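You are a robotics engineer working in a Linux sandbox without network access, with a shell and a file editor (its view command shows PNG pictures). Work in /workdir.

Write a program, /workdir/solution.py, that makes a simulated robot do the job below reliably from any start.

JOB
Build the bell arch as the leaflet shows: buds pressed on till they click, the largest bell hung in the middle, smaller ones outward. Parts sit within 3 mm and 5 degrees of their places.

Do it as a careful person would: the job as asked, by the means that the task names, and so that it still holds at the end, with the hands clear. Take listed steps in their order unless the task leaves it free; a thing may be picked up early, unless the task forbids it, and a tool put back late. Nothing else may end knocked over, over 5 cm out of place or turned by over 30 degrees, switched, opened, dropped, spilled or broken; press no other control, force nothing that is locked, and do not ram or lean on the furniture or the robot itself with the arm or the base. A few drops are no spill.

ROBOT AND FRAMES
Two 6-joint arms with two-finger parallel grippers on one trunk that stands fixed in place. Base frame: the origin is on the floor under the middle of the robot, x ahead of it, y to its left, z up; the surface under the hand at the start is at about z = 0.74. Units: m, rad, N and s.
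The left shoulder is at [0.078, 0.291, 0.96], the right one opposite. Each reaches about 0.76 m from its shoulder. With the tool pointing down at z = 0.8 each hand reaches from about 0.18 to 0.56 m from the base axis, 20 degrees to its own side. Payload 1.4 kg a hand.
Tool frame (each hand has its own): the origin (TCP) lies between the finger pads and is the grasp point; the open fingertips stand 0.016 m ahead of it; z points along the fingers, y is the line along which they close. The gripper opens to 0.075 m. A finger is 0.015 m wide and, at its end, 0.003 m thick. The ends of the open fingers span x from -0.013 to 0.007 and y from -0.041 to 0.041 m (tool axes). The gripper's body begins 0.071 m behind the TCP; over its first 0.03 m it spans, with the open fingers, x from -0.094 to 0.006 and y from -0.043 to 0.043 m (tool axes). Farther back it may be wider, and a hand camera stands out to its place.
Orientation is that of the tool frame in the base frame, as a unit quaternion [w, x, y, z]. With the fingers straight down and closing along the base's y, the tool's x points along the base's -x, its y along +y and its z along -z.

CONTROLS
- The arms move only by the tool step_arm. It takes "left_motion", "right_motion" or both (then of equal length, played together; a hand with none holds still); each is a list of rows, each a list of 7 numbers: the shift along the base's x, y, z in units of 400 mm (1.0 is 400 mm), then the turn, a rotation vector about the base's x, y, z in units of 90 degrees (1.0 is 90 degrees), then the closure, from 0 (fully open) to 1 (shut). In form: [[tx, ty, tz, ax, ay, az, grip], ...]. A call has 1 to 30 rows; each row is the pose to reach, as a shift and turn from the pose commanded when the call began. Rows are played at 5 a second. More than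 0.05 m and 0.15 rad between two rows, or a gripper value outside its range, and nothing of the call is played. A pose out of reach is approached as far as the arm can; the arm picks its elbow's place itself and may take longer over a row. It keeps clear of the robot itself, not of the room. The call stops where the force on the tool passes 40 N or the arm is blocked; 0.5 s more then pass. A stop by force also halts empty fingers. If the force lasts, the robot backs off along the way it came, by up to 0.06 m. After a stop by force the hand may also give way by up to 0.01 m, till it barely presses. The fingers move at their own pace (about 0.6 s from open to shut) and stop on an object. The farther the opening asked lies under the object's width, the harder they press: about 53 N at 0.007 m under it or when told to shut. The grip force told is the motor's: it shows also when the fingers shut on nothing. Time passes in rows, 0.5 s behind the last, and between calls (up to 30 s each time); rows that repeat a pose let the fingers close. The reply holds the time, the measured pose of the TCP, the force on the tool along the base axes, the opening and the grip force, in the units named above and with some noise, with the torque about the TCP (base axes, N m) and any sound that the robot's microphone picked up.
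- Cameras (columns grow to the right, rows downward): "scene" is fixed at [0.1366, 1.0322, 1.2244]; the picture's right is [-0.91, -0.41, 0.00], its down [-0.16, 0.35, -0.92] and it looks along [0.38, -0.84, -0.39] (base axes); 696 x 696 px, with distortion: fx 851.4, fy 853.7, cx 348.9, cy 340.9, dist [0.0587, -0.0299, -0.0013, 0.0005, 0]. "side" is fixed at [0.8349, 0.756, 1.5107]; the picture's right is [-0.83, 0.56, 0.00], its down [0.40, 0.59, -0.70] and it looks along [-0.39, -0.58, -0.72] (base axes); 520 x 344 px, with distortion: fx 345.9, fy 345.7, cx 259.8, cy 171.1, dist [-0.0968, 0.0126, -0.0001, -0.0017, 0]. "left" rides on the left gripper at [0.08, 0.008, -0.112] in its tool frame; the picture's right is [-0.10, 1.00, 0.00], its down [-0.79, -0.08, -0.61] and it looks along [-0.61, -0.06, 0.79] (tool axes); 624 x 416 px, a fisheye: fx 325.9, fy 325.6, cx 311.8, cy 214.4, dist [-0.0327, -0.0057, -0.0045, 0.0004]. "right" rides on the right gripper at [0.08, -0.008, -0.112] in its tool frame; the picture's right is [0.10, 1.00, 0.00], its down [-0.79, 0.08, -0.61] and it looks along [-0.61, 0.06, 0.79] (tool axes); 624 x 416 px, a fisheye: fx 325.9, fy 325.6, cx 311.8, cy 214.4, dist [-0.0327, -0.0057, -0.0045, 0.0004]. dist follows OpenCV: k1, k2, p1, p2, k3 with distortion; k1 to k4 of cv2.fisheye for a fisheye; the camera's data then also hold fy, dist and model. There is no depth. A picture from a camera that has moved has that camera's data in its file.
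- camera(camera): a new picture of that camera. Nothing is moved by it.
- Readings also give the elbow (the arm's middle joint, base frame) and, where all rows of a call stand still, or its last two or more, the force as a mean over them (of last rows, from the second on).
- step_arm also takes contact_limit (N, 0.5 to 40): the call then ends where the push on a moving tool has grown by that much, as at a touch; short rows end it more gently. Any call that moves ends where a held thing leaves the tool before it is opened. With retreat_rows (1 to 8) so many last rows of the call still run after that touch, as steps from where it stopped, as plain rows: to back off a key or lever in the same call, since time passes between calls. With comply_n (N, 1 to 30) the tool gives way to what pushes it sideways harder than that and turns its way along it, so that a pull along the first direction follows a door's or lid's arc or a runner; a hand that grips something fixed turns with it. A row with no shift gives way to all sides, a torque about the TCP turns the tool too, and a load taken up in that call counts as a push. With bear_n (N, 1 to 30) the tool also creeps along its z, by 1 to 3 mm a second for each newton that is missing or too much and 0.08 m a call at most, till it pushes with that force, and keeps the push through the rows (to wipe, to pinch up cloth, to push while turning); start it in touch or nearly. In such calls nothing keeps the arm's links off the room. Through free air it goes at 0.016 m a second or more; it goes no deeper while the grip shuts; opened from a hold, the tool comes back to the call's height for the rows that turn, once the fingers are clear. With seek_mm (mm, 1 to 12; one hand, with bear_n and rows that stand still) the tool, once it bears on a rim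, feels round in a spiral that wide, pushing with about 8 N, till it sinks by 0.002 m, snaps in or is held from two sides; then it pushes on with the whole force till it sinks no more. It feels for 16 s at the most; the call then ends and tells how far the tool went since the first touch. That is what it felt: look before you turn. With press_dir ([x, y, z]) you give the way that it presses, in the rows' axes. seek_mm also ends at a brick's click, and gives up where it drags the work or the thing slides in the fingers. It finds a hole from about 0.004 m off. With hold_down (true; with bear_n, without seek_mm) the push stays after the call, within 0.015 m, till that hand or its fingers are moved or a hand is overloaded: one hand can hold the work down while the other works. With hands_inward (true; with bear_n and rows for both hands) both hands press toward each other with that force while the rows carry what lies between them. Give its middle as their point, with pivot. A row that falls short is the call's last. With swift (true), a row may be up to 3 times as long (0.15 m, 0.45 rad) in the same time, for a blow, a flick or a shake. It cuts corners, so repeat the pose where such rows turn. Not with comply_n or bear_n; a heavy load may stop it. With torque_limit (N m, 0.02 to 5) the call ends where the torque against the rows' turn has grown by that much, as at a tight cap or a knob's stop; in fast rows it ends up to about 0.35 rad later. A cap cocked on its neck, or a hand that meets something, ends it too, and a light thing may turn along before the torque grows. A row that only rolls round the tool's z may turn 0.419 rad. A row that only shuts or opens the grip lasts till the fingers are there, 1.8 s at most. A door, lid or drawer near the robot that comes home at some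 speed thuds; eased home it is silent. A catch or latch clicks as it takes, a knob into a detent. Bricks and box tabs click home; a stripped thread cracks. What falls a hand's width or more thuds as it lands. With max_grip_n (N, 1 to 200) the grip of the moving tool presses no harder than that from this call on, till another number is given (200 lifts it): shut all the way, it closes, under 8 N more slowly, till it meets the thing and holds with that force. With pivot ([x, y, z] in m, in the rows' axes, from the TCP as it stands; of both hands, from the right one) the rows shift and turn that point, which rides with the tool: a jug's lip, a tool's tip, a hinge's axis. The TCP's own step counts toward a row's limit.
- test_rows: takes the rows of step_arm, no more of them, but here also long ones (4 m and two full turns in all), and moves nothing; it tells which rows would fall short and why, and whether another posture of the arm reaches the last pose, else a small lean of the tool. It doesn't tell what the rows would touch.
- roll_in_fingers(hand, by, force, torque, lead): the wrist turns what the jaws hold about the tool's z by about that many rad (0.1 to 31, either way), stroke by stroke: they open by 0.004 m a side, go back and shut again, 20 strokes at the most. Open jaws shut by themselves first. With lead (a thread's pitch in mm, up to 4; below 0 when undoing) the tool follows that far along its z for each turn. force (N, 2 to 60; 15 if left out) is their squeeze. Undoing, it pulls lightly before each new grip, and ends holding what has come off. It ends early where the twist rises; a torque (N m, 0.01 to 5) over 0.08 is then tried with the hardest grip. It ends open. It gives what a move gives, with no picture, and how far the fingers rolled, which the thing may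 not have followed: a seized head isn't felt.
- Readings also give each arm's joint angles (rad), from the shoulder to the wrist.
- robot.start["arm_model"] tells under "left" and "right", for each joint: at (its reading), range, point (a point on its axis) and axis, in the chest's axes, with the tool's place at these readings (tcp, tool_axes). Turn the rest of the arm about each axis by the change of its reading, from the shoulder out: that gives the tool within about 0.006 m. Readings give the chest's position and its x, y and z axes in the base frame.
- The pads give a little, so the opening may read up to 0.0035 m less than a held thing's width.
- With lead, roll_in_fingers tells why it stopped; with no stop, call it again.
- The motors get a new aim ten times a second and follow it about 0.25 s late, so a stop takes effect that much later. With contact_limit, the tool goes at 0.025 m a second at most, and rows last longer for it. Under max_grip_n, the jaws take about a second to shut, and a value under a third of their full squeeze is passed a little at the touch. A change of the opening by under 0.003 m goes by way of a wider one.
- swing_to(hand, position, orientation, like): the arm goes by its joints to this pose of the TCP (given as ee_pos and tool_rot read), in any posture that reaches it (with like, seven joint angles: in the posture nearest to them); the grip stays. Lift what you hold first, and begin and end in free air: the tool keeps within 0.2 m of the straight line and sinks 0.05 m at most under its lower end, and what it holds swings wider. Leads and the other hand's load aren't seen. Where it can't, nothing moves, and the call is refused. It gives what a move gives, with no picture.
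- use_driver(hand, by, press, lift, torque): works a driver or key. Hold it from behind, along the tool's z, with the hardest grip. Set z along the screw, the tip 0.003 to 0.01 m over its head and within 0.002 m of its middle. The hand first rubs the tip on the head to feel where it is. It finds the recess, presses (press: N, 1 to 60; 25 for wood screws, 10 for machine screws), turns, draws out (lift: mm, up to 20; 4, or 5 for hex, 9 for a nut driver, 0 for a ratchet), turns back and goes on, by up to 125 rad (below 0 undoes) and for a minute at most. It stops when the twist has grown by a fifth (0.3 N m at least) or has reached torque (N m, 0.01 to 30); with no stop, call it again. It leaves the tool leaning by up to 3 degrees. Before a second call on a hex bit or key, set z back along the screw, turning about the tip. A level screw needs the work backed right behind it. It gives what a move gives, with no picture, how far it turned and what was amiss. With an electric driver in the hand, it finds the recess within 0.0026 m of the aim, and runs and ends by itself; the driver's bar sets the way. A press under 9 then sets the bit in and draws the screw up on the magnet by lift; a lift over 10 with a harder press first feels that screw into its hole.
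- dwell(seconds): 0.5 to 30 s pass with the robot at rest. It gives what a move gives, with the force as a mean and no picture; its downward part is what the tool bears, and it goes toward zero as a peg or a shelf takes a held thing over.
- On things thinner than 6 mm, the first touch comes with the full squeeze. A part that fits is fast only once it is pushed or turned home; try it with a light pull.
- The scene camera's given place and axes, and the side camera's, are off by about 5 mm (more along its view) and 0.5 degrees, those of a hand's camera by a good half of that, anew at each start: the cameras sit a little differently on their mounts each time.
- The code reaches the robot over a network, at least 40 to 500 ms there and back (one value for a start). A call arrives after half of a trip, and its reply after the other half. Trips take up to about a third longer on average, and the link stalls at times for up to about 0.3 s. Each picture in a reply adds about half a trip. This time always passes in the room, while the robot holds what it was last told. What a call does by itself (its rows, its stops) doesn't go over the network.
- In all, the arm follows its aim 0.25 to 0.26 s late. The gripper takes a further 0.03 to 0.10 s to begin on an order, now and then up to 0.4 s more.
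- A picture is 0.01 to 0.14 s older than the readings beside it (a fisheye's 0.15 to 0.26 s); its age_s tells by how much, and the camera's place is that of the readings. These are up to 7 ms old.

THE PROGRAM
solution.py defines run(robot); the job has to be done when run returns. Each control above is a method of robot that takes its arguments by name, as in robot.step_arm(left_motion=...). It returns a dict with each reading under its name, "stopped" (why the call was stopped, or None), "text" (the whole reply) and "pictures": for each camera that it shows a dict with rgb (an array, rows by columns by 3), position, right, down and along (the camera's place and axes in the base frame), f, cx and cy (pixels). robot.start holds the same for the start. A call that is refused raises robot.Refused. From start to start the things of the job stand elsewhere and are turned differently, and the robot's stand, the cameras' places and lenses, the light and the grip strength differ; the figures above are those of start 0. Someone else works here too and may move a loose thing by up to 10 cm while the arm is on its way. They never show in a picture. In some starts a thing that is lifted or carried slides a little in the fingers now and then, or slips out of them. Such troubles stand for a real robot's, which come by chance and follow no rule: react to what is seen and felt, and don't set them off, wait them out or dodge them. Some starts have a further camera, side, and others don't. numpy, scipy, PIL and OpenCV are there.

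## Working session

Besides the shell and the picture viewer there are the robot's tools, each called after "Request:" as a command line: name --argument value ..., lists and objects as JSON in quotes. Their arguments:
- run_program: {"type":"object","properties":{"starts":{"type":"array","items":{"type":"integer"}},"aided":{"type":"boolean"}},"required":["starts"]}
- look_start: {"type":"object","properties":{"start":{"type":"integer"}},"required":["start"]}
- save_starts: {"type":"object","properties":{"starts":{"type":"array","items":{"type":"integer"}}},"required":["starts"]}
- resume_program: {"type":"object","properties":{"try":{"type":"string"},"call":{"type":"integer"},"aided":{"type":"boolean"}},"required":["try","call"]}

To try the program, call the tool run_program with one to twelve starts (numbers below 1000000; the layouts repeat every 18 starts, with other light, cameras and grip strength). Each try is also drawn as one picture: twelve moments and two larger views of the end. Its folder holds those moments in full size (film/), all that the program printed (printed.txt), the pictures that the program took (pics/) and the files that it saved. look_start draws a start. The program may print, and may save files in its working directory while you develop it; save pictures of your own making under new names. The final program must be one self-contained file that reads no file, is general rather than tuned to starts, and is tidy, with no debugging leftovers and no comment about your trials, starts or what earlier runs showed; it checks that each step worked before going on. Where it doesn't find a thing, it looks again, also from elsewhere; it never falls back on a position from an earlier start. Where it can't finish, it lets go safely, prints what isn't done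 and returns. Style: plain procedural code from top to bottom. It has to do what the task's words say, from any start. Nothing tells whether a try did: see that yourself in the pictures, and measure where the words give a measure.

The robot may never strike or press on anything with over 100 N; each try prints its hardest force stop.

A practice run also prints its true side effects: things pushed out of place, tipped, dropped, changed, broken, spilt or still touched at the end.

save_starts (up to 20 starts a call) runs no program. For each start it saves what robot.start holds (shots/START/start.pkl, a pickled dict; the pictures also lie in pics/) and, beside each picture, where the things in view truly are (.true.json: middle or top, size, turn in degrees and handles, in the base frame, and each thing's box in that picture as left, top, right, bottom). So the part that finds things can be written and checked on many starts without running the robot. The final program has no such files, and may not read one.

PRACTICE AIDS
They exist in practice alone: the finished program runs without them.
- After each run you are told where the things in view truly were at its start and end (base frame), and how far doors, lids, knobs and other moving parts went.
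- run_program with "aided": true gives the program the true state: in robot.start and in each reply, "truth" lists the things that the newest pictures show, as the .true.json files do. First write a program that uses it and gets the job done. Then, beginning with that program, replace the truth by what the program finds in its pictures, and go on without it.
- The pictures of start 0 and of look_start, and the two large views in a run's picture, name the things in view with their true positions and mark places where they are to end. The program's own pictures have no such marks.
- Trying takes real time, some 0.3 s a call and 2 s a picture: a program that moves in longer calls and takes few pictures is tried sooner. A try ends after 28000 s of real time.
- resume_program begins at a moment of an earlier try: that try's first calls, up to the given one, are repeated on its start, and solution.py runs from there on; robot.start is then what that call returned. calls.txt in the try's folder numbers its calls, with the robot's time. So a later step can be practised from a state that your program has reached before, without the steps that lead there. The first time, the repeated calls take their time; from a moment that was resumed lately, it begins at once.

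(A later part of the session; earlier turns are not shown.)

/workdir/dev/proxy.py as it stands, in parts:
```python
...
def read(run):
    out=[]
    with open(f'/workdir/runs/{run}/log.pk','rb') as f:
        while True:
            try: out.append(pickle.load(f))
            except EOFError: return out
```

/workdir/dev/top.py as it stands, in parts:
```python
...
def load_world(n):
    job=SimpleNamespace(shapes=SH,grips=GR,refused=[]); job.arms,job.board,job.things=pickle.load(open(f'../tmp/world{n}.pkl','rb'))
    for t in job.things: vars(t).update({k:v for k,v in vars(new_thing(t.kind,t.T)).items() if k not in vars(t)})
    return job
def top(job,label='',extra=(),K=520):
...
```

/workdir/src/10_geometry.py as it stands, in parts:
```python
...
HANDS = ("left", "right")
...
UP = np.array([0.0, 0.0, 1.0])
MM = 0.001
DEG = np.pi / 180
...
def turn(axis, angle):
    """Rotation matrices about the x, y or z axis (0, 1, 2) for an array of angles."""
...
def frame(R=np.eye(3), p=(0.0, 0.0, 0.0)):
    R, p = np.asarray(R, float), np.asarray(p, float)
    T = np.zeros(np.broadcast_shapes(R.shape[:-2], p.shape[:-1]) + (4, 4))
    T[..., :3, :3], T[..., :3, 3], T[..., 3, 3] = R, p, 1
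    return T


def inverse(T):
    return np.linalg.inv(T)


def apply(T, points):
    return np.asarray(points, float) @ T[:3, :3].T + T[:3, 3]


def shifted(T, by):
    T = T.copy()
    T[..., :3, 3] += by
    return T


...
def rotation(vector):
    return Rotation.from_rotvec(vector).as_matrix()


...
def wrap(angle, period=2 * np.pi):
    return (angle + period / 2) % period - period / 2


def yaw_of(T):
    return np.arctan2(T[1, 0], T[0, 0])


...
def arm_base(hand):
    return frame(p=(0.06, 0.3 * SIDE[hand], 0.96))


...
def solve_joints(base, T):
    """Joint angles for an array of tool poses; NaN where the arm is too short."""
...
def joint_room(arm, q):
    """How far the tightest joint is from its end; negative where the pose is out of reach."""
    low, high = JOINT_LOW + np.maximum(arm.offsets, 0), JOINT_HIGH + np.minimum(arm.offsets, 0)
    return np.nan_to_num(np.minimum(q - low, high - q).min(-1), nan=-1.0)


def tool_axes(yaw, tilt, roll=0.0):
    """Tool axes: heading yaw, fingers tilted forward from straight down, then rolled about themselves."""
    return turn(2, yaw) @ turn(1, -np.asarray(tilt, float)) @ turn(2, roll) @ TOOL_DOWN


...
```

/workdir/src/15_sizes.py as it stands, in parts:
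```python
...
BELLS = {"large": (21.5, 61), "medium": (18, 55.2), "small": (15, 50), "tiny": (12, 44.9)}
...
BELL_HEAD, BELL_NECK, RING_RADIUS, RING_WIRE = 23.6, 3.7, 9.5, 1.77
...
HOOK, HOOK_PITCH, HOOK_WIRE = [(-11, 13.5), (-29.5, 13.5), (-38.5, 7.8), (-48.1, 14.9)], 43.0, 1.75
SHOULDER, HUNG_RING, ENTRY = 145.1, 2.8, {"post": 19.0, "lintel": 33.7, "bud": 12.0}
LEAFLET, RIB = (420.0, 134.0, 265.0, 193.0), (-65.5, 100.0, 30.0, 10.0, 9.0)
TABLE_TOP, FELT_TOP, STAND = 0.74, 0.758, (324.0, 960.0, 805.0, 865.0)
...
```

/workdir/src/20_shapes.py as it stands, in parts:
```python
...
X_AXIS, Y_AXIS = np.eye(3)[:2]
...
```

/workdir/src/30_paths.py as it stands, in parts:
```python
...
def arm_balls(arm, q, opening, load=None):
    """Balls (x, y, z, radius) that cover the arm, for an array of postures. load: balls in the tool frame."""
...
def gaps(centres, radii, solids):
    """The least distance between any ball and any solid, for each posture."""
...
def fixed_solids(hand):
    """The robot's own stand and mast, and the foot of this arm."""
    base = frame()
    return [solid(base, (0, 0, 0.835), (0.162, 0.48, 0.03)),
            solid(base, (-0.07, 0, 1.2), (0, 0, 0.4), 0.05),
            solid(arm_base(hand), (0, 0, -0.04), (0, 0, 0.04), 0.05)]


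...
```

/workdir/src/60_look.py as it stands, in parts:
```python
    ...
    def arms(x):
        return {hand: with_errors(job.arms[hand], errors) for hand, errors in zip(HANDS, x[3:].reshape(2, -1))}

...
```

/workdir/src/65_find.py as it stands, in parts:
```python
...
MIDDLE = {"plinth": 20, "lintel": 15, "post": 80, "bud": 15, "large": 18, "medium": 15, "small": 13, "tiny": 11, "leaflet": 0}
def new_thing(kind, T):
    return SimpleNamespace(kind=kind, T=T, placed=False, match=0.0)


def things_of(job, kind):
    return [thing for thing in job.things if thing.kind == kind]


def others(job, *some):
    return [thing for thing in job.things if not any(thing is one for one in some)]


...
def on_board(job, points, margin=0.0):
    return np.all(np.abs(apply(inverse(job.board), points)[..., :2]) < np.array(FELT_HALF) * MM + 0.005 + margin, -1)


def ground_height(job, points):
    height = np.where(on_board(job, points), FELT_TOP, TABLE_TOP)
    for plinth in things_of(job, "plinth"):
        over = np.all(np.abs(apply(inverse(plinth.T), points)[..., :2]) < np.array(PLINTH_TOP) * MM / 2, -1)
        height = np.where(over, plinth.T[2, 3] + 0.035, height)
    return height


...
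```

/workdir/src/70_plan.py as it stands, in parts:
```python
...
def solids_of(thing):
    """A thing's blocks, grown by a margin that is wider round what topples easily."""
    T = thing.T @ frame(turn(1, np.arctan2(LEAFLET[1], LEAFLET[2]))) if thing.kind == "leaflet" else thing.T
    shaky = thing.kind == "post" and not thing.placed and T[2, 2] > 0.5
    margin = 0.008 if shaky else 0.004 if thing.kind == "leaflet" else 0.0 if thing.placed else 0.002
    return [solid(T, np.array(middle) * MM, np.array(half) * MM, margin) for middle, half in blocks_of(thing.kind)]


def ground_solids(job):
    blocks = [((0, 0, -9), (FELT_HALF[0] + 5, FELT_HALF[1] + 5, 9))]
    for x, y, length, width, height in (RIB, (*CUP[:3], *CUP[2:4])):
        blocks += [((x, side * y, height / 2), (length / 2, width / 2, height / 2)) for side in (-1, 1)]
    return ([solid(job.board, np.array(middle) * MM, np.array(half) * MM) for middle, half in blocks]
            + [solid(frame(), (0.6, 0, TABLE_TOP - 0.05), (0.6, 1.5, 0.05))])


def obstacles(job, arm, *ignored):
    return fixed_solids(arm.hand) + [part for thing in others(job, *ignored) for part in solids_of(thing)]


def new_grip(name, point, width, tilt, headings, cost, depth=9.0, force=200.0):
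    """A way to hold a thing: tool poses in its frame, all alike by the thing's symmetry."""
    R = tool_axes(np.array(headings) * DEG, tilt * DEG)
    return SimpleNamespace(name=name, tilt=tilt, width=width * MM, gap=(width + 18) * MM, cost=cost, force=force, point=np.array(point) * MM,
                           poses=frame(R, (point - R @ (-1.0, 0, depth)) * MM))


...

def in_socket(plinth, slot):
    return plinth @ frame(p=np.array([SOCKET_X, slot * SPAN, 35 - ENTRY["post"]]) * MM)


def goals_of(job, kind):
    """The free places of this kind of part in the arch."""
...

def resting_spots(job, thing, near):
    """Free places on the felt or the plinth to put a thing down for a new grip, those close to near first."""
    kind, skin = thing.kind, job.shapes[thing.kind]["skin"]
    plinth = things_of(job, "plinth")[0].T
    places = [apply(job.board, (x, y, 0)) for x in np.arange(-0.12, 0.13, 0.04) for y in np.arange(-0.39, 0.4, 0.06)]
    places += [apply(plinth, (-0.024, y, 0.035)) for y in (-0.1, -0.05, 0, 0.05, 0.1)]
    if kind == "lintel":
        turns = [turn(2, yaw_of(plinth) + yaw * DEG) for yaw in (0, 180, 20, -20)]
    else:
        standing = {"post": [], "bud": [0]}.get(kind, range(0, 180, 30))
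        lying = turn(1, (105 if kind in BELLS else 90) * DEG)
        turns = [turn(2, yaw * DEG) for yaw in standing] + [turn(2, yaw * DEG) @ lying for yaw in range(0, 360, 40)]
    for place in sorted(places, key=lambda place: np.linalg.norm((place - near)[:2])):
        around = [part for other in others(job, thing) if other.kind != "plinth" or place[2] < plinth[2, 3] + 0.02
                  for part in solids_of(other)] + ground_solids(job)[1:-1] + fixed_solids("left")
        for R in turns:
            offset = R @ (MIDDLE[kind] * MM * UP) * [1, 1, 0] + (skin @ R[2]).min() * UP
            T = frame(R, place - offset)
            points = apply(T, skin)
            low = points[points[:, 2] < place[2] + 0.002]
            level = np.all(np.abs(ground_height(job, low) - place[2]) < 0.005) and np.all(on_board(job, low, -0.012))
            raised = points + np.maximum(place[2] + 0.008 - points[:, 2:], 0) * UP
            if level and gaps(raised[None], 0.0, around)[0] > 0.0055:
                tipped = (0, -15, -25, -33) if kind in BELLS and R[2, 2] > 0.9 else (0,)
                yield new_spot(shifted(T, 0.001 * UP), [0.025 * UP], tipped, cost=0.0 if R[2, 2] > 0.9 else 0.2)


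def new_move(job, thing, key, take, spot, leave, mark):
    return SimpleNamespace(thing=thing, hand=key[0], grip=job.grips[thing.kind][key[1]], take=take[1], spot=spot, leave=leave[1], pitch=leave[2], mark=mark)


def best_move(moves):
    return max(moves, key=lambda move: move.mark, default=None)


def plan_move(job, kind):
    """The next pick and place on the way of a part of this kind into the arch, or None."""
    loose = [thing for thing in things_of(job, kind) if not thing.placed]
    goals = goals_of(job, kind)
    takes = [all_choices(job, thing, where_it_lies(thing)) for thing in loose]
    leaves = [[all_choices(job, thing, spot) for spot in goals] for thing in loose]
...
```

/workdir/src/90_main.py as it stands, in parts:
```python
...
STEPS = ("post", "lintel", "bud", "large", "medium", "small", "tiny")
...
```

View /workdir/tmp/a.png

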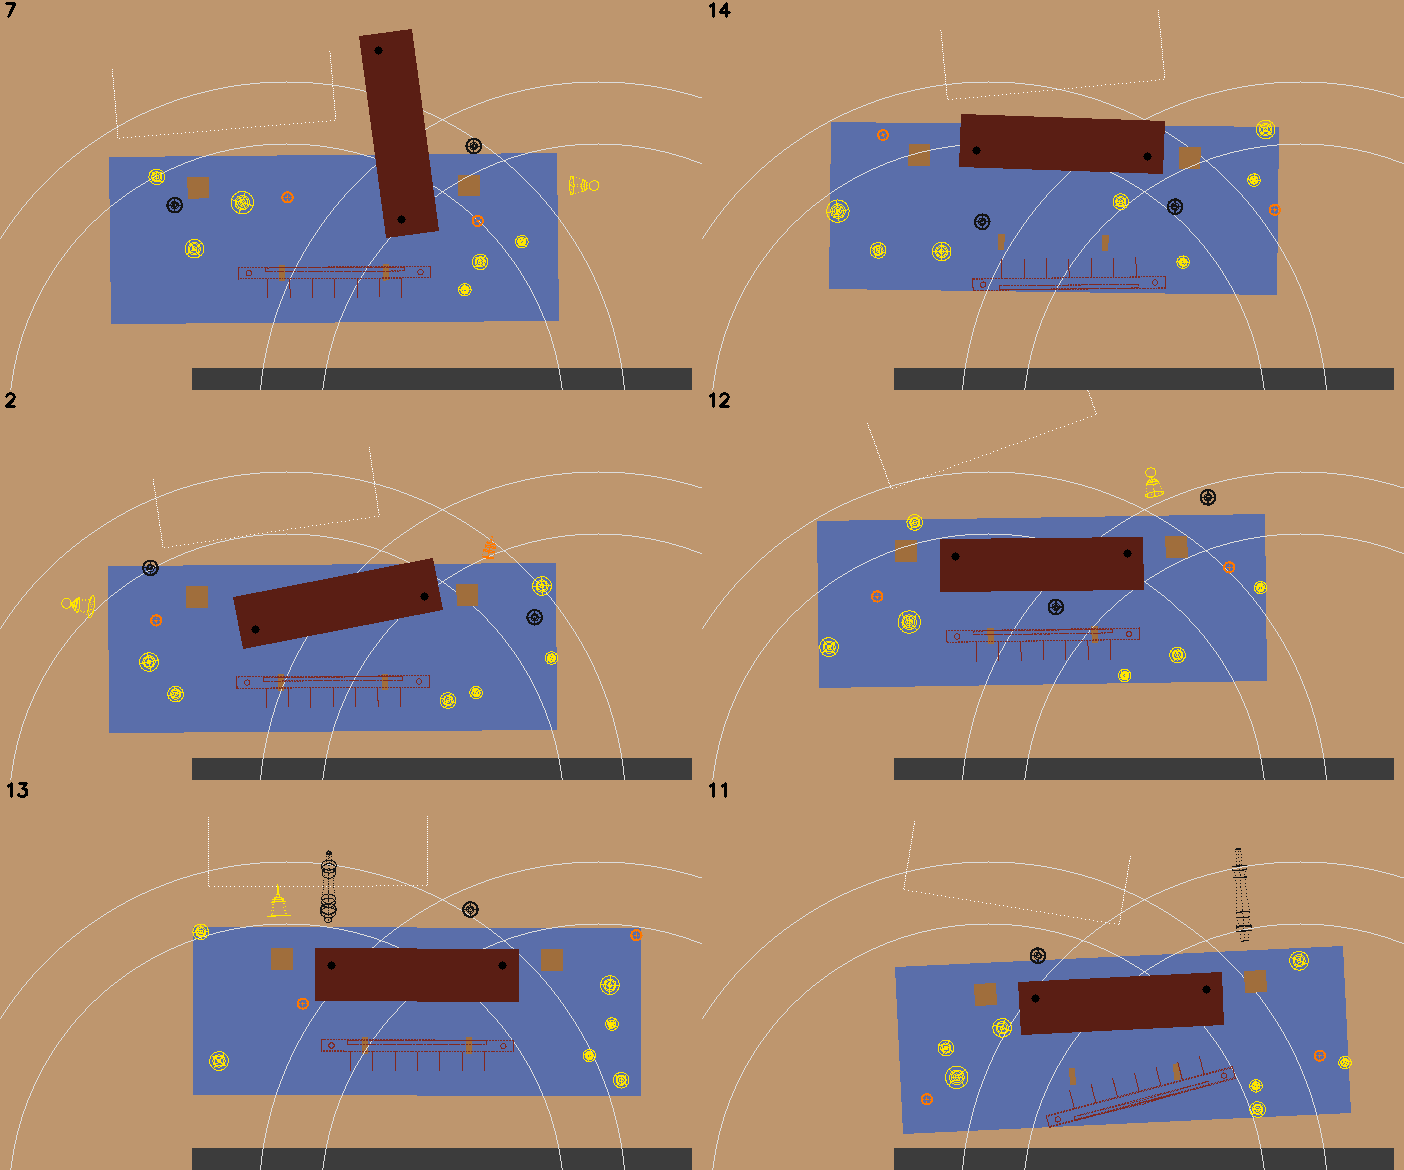

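```bash
cd /workdir
python - <<'E'
s=open('src/70_plan.py').read()
a=s.index('def new_grip'); 
s=s[:a]+'''def new_grip(name, point, widths, tilt, headings, cost, depth=9.0, force=200.0):
    """A way to hold a thing: tool poses in its frame, all alike by the thing's symmetry."""
    R = tool_axes(np.array(headings) * DEG, tilt * DEG)
    return SimpleNamespace(name=name, tilt=tilt, widths=np.array(widths) * MM, gap=(widths[1] + 15) * MM, cost=cost, force=force,
                           point=np.array(point) * MM, poses=frame(R, (point - R @ (-1.0, 0, depth)) * MM))


def grips_of(kind):
    round_about, sideways = np.arange(0, 360, 10), [*range(-135, -35, 7), *range(44, 150, 7)]
    if kind == "post":
        return ([new_grip("pin", (0, 0, 160), (6, 13), tilt, round_about, abs(tilt - 15) / 120)
                 for tilt in (-65, -58, -52, -47, -43, -30, -15, 0, 10, 20, 27, 40, 50)]
                + [new_grip("belly", (0, 0, 48), (21, 31), tilt, round_about, 0.4, 10.0) for tilt in sideways])
    if kind == "bud":
        return ([new_grip("base", (0, 0, 13.5), (17, 25), tilt, round_about, abs(tilt - 30) / 100, 9.5) for tilt in range(-20, 60, 10)]
                + [new_grip("side", (0, 0, 10), (17, 25), tilt, round_about, 0.3, 11.0) for tilt in sideways])
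    if kind == "lintel":
        return ([new_grip("crest", (6.3, 0, 45), (4, 11), tilt, [heading], 0.1 + abs(tilt) / 200, 5)
                 for heading in (90, -90) for tilt in (-15, 0, 15, 30)]
                + [new_grip("hooks", (-35, side * HOOK_PITCH / 2, 11), (43, 50), tilt, [heading], abs(tilt - best) / 100)
                   for side in (-1, 1) for heading, best, tilts in ((0, 35, (20, 28, 35, 42, 50)), (180, 10, (0, 8, 16, 24))) for tilt in tilts])
    radius, height = BELLS[kind]
    ring, body = height - RING_RADIUS - RING_WIRE, height - BELL_HEAD
    return ([new_grip("ring", (0, 0, ring), (18, 26), tilt, (0, 180), abs(tilt - 35) / 150, 7, 20.0) for tilt in range(-20, 50, 10)]
            + [new_grip("skirt", (0, 0, 0.5 * body), (1.3 * radius - 3, 2 * radius + 3), tilt, (heading, heading + 180),
                        0.3 + abs(wrap(heading, 180)) / 300, 11.5, 20.0)
               for tilt in [-20, 0, 15, 30] + sideways for heading in range(0, 180, 15)])


def rate(job, arm, ways, openings, solids):
    """A mark for each row of tool poses: higher with more room for the joints and the hand, -inf where it will not do."""
    q = solve_joints(arm.base, ways)
    joints = joint_room(arm, q).min(1)
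    marks = 0.5 * np.minimum(joints / 0.25, 1) - 0.1 * np.abs(q[..., 4:]).sum(2).max(1)
    valid, least = np.flatnonzero(joints > 0.03), np.full(len(ways), 0.012)
    for stage in range(ways.shape[1]):
        centres, radii = arm_balls(arm, q[valid, stage], openings[valid])
        above = gaps(centres, radii - 0.003 * (radii < 0.0037), ground_solids(job)) > 0.001
        valid, centres = valid[above], centres[above]
        as_read = arm_balls(SimpleNamespace(base=arm_base(arm.hand)), q[valid, stage] - arm.offsets, openings[valid])
        least[valid] = np.min([least[valid], gaps(centres, radii, solids), gaps(*as_read, fixed_solids(arm.hand)) - 0.006], 0)
        valid = valid[least[valid] > 0.001]
    marks = np.where(np.isin(np.arange(len(ways)), valid), marks + least / 0.012, -np.inf)
    for hand, T in job.refused:
        if hand == arm.hand:
            marks -= 0.6 * (np.abs(ways[:, 0] - T)[:, :3].max(1) @ (1, 1, 1, 10) < 0.7)
    return marks


def backed(T, by=0.045):
    return T @ frame(p=(0, 0, -by))


def new_spot(T, approach, pitches=(0,), pivot=(0.0, 0.0, 0.0), **more):
    """Where a thing lies or is to go, the shifts that it comes by, and how far it may be pitched about pivot when let go."""
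    return SimpleNamespace(**dict(dict(T=T, approach=np.array(approach), pitches=pitches, pivot=pivot, goal=False, cost=0.0), **more))


def pitched(job, kind, spot, tools, pitch):
    """Tool poses turned about their own y through the spot's pivot; a thing set down like that keeps its height."""
    pivot = apply(spot.T, spot.pivot)
    R = rotation(tools[:, :3, 1] * pitch * DEG)
    lift = 0.0 if spot.goal else job.shapes[kind]["spots"][:, 0].max() * abs(np.sin(pitch * DEG))
    return frame(R @ tools[:, :3, :3], pivot + lift * UP + (R @ (tools[:, :3, 3] - pivot)[..., None])[..., 0])


def in_sight(arm, tools, point):
    """Whether the hand's camera has a point in its picture, for an array of tool poses."""
    x, y, z = ((inverse(tools) @ np.r_[point, 1])[:, :3] - arm.mount[:3, 3]).T
    return (np.abs(np.arctan2(-x, z) - 26 * DEG) < 25 * DEG) & (np.abs(y) < z)


def choices(job, arm, thing, spot, numbers):
    """For those of the numbered grips that will do at this spot: (mark, tool pose, pitch)."""
    grips = job.grips[thing.kind]
    numbers = [k for k in numbers if not (spot.goal and grips[k].name == "crest")]
    if not numbers:
        return {}
    plain = spot.T @ np.concatenate([grips[k].poses for k in numbers])
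    owner = np.tile(np.concatenate([[k] * len(grips[k].poses) for k in numbers]), len(spot.pitches))
    pitches = np.repeat(spot.pitches, len(plain))
    tools = np.concatenate([pitched(job, thing.kind, spot, plain, pitch) for pitch in spot.pitches])
    solids = obstacles(job, arm, thing)
    if grips[numbers[0]].name == "hooks":
        solids += solids_of(SimpleNamespace(kind="lintel", T=spot.T, placed=True))[:3]
    ways = np.stack([tools, backed(tools)] + [shifted(tools, by) for by in spot.approach], 1)
    marks = rate(job, arm, ways, np.array([grip.gap for grip in grips])[owner], solids) - np.abs(pitches) / 60 - spot.cost
    if spot.goal:
        marks[~in_sight(arm, tools, apply(spot.T, spot.pivot))] = -np.inf
    return {owner[n]: (marks[n] - grips[owner[n]].cost, tools[n], pitches[n]) for n in np.argsort(marks) if np.isfinite(marks[n])}


def all_choices(job, thing, spot, wanted=None):
    """The same for both hands, under the key (hand, grip's number)."""
    grips, found = job.grips[thing.kind], {}
    for hand in HANDS:
        for name in sorted({grip.name for grip in grips}):
            numbers = [k for k, grip in enumerate(grips) if grip.name == name and (wanted is None or (hand, k) in wanted)]
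            found.update({(hand, k): choice for k, choice in choices(job, job.arms[hand], thing, spot, numbers).items()})
    return found


def lying_at(T):
    """The spot from which a thing is lifted: straight up, or a little toward the robot if it does not stand."""
    return new_spot(T, [0.035 * UP - 0.012 * X_AXIS * (T[2, 2] < 0.9)])


''' + s[s.index('def in_socket'):s.index('def resting_spots')] + '''def resting_spots(job, thing, near):
    """Free places on the felt or the plinth to put a thing down, those in the open and close to near first."""
    kind, skin = thing.kind, job.shapes[thing.kind]["skin"]
    plinth = things_of(job, "plinth")[0]
    places = [apply(job.board, (x, y, 0)) for x in np.arange(-0.12, 0.13, 0.04) for y in np.arange(-0.39, 0.4, 0.06)]
    places += [apply(plinth.T, (-0.024, y, 0.035)) for y in (-0.1, -0.05, 0, 0.05, 0.1) if not job.reserved]
    if kind == "lintel":
        turns = [turn(2, yaw_of(plinth.T) + yaw * DEG) for yaw in (0, 180, 20, -20)]
    else:
        standing = {"post": [], "bud": [0]}.get(kind, range(0, 180, 30))
        lying = turn(1, (105 if kind in BELLS else 90) * DEG)
        turns = [turn(2, yaw * DEG) for yaw in standing] + [turn(2, yaw * DEG) @ lying for yaw in range(0, 360, 30)]
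    tipped = np.array([0, -0.4, 0.4, -0.75, 0.75, -1, 1]) * STEADY_TILT.get(kind, 0)
    around = [part for other in others(job, thing, plinth) for part in solids_of(other)] + fixed_solids("left") + job.reserved
    room = gaps(np.array(places)[:, None] + 0.02 * UP, 0.0, around + solids_of(plinth))
    for k in np.argsort(np.linalg.norm((places - near)[:, :2], axis=1) - 3 * np.minimum(room, 0.08)):
        place = places[k]
        solids = around + ground_solids(job)[1:-1] + solids_of(plinth) * bool(place[2] < FELT_TOP + 0.01)
        for R in turns:
            T = frame(R, place - R @ (MIDDLE[kind] * MM * UP) * [1, 1, 0] - (skin @ R[2]).min() * UP)
            points, stands = apply(T, skin), R[2, 2] > 0.9
            low = points[points[:, 2] < place[2] + 0.002]
            level = np.all(np.abs(ground_height(job, low) - place[2]) < 0.005) and np.all(on_board(job, low, -0.012 if stands else -0.04))
            raised = points + np.maximum(place[2] + 0.008 - points[:, 2:], 0) * UP
            if level and (stands or place[2] < FELT_TOP + 0.01) and gaps(raised[None], 0.0, solids)[0] > 0.006:
                yield new_spot(shifted(T, 0.001 * UP), [0.025 * UP], np.unique(tipped * stands), cost=0.0 if stands else 0.2)


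def new_move(job, thing, key, take, spot, leave, onward=2.0):
    """A pick and place. Its mark goes mostly by the weakest of its two ends and of what is to follow."""
    weakest = min(take[0], leave[0], onward)
    return SimpleNamespace(thing=thing, hand=key[0], grip=job.grips[thing.kind][key[1]], take=take[1], spot=spot, leave=leave[1], pitch=leave[2],
                           weakest=weakest, mark=weakest + 0.2 * (take[0] + leave[0] + min(onward, 1.2)) - 0.5 * np.linalg.norm((thing.T - spot.T)[:3, 3]))


def best_move(moves):
    return max(filter(None, moves), key=lambda move: move.mark, default=None)


def plan_detour(job, thing, take, onward, near):
    """A move to a resting place where one of the onward grips can be taken, and the grips that lead to such places."""
    moves, useful, before = [], [], {}
    for spot in resting_spots(job, thing, near):
        retake = all_choices(job, thing, lying_at(spot.T), onward)
        if retake:
            useful.append((max(min(choice[0], onward[key]) for key, choice in retake.items()), spot))
            moves += [new_move(job, thing, key, take[key], spot, leave, useful[-1][0]) for key, leave in all_choices(job, thing, spot, take).items()]
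        if len(useful) > 150 or moves and best_move(moves).mark > 1.7 - 0.015 * len(useful):
            break
    for mark, spot in [] if moves else sorted(useful, key=lambda pair: -pair[0])[:60:4]:
        for key, leave in all_choices(job, thing, spot).items():
            before[key] = max(before.get(key, -np.inf), min(mark, leave[0]))
    return best_move(moves), before


def plan_move(job, kind):
    """The next pick and place on the way of a part of this kind into the arch, or None."""
    goals, routes = goals_of(job, kind), []
    for thing in (thing for thing in things_of(job, kind) if not thing.placed):
        take, leaves = all_choices(job, thing, lying_at(thing.T)), [all_choices(job, thing, spot) for spot in goals]
        direct = best_move(new_move(job, thing, key, take[key], spot, leave[key]) for spot, leave in zip(goals, leaves) for key in take if key in leave)
        routes.append((direct, thing, take, {key: max(leave[key][0] for leave in leaves if key in leave) for leave in leaves for key in leave}))
    direct = best_move(route[0] for route in routes)
    for _, thing, take, onward in (route for route in routes if direct is None or route[0] is direct):
        if direct and (direct.weakest > min(max(onward.values()), 0.9) - 0.2 or thing.moves > 3):
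            break
        for _ in range(1 if direct else 3):
            move, onward = plan_detour(job, thing, take, onward, 0.6 * goals[0].T[:3, 3] + 0.4 * thing.T[:3, 3]) if take and onward else (None, {})
            if move and (direct is None or move.weakest > direct.weakest + 0.15):
                return move
    return direct
'''
open('src/70_plan.py','w').write(s)
s=open('src/65_find.py').read()
s=s.replace('placed=False, match=0.0)','placed=False, match=0.0, moves=0)')
open('src/65_find.py','w').write(s)
s=open('src/15_sizes.py').read()
s=s.replace('LEAFLET, RIB','STEADY_TILT = {"bud": 18, "large": 30, "medium": 28, "small": 26, "tiny": 24}\nLEAFLET, RIB')
open('src/15_sizes.py','w').write(s)
E
cd dev; sed -i 's/grips=GR,refused=\[\])/grips=GR,refused=[],reserved=[])/' top.py; cat > t24.py <<'E'
from top import *
def label(m):
    g=m.grip; return f"{m.thing.kind[:2]}{'' if m.spot.goal else '~' if m.spot.T[2,2]>.9 else '_'}{m.hand[0].upper()}{g.name[0]}{g.tilt}"+(f'p{m.pitch:.0f}' if m.pitch else '')+(f'({m.weakest:.1f})' if m.weakest<.6 else '')
def simulate(n,job=None,until=None):
    job=job or load_world(n); out=[]; t0=time.time()
    for kind in STEPS:
        if kind==until: return job
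        for it in range(12):
            if all(t.placed for t in things_of(job,kind)): break
            m=plan_move(job,kind)
            if m is None:
                t=[t for t in things_of(job,kind) if not t.placed][0]; g=goals_of(job,kind)[0]
                out.append(f'{kind}:FAIL(take{len(all_choices(job,t,lying_at(t.T)))},leave{len(all_choices(job,t,g))})'); t.T,t.placed,t.slot=g.T,True,g.slot; continue
            out.append(label(m)); m.thing.T=m.spot.T; m.thing.moves+=1
            if m.spot.goal: m.thing.placed,m.thing.slot=True,m.spot.slot
    print(n,f'{time.time()-t0:.0f}s',*out,flush=True)
if __name__=='__main__':
    for n in [int(a) for a in sys.argv[1:]]: simulate(n)
E
ls ../tmp/world*; (timeout 560 python t24.py 0 1 3 4 5 6 8 > ../tmp/p1.txt 2>&1 &) ; timeout 560 python t24.py 11 12 13 16 17 2 > ../tmp/p2.txt 2>&1; sleep 5; cat ../tmp/p1.txt ../tmp/p2.txt
```

```text
../tmp/world0.pkl
../tmp/world1.pkl
../tmp/world11.pkl
../tmp/world12.pkl
../tmp/world13.pkl
../tmp/world14.pkl
../tmp/world16.pkl
../tmp/world17.pkl
../tmp/world2.pkl
../tmp/world3.pkl
../tmp/world4.pkl
../tmp/world5.pkl
../tmp/world6.pkl
../tmp/world7.pkl
../tmp/world8.pkl
0 39s poLb44 poLb44 li~Lc0 liLh35 buLb30 buLb30 laLr30 meLr30 me_Rs128(0.1) meRs121p34(0.1) smRr40(0.6) sm_Ls128(0.0) smLs93p34(0.0) tiLr40 ti~Rr10p-10 tiLr40
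1 34s poRp20 poLp20 li~Lc-15 liLh35 buRb30 buLb30 la_Ls135 laLs93p12 meRr30 me~Lr0 meLr30 smLr30 small:FAIL(take0,leave56) tiRs51 ti~Rr40 tiLr40
3 28s poRp20 poLb65 lintel:FAIL(take7,leave16) buRb30 buLb30 laLr40 meRr20(0.5) me~Ls-37 meLr30 smLr30 smLr30 ti~Rs0(0.3) tiLr40 ti_Rs-121(0.6) tiRs79p24(0.6)
4 23s poLp20 poLb44 li~Lc0 liLh35 buLb30 buLb30 laLr30 meLr30 meLr30 smLr40 smLr30 tiRs51 ti~Lr0 tiLr40
5 18s poLp27 poLb58 li~Lc-15 liLh35 buRb40 buLb30 laLr30 meLr30 me~Rs30 meRr40 sm~Ls44 smLr30 small:FAIL(take0,leave50) tiRs51 tiLs58
6 17s poRp27 poLp27 li~Lc15 liLh35 buRb30 buLs72 laLs107p24 meLr30 meLr30 smLr30 smRr40 tiLr40 tiLs51
8 41s poLp20 po_Lb86 poLb58 lintel:FAIL(take8,leave8) buLb30 buLb30 laLr30 meLr30 me~Rr30 meLr30 smLr30 sm~Lr10 smLr30 ti~Lr30 tiRs51 tiLs51
11 38s poLp20 po_Rb107 poRb65 li~Lc-15 li~Lc0 liRh35 buRb30 buLb30 la~Lr10 laRr30 meLr40 meRr30 smLr30 sm~Rr0 smRr30 ti~Rr30 tiRs51 ti~Rr0 tiLs51
12 20s poLp20 poRb44 liLh28 buLb30 buLb40 laLr30 meLr30 medium:FAIL(take0,leave37) smLr20 smLr30 tiRs58 ti~Rr30 tiLr40
13 73s poRb44 po_Lb86 poLb65 li~Lc15 liLh35 buRb30 buLb30 large:FAIL(take16,leave72) meLr30 meRr30 smLr30 smRr30 tiRr40 ti~Rr40 tiLs51
16 38s poLp20 po_Lb100 poLb65 li~Lc0(0.5) liLh28(0.5) buRb30 bu_Ls114(0.3) bu~Ls65p18(0.6) buLb30 laLr30 meLr30 meLr20(0.6) smLr30 smLr30 tiLr30(0.6) ti~Lr0 tiLr30
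17 49s poLp20 poLp20 lintel:FAIL(take8,leave9) buLb30 buLb30 la~Ls93p30(0.4) laLr30 meLr30 me_Rs121(-0.4) meLs86p34(-0.4) sm~Lr10 smLr40 sm~Lr0(0.6) smLr20(0.6) tiRs58 ti~Ls-20 tiLr40
2 58s poLp27 poRb44 li~Lc0 liLh16 buLb30 bu_Rs114 bu~Ls-44p-14 buLb30 la_Ls121 la~Ls79p22 laLr20 meLr20 me~Rr30(0.6) meLr20(0.6) smLr30 smLr30 tiLr20 ti~Rr30(0.6) tiLr20(0.6)
```

```bash
cd /workdir && wc -l src/*.py && cat build.sh && ls dev runs
```

```text
  152 src/10_geometry.py
   23 src/15_sizes.py
  179 src/20_shapes.py
  137 src/30_paths.py
  214 src/40_fit.py
  167 src/50_arm.py
  100 src/60_look.py
  264 src/65_find.py
  243 src/70_plan.py
   90 src/75_search.py
  273 src/80_skills.py
   38 src/90_main.py
 1880 total
#!/bin/bash
cd /workdir; cat src/*.py $@ > solution.py; python -c "import ast;ast.parse(open('solution.py').read())" && wc -l solution.py
dev:
__pycache__
an.py
an2.py
ba.py
cam.py
cfg.py
closeups.py
col.py
exp_close.py
exp_run.py
exp_survey.py
grip.py
hyst.py
kin.py
lib.py
ortho.py
proxy.py
rv.py
shapefit.py
surv.py
t1.py
t10.py
t11.py
t12.py
t13.py
t14.py
t15.py
t16.py
t17.py
t18.py
t19.py
t2.py
t20.py
t21.py
t22.py
t23.py
t24.py
t25.py
t3.py
t30.py
t31.py
t32.py
t33.py
t34.py
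t4.py
t40.py
t41.py
t42.py
t43.py
t44.py
t45.py
t5.py
t6.py
t7.py
t8.py
t9.py
top.py
util.py

runs:
002_start9
003_start10
003_start15
003_start9
004_start1
004_start15
004_start17
004_start5
004_start9
005_start0
005_start1
005_start2
005_start3
005_start4
005_start5
005_start6
005_start7
005_start8
006_start11
006_start12
006_start13
006_start14
006_start16
006_start17
007_start15
007_start9
008_start10
008_start15
008_start9
```

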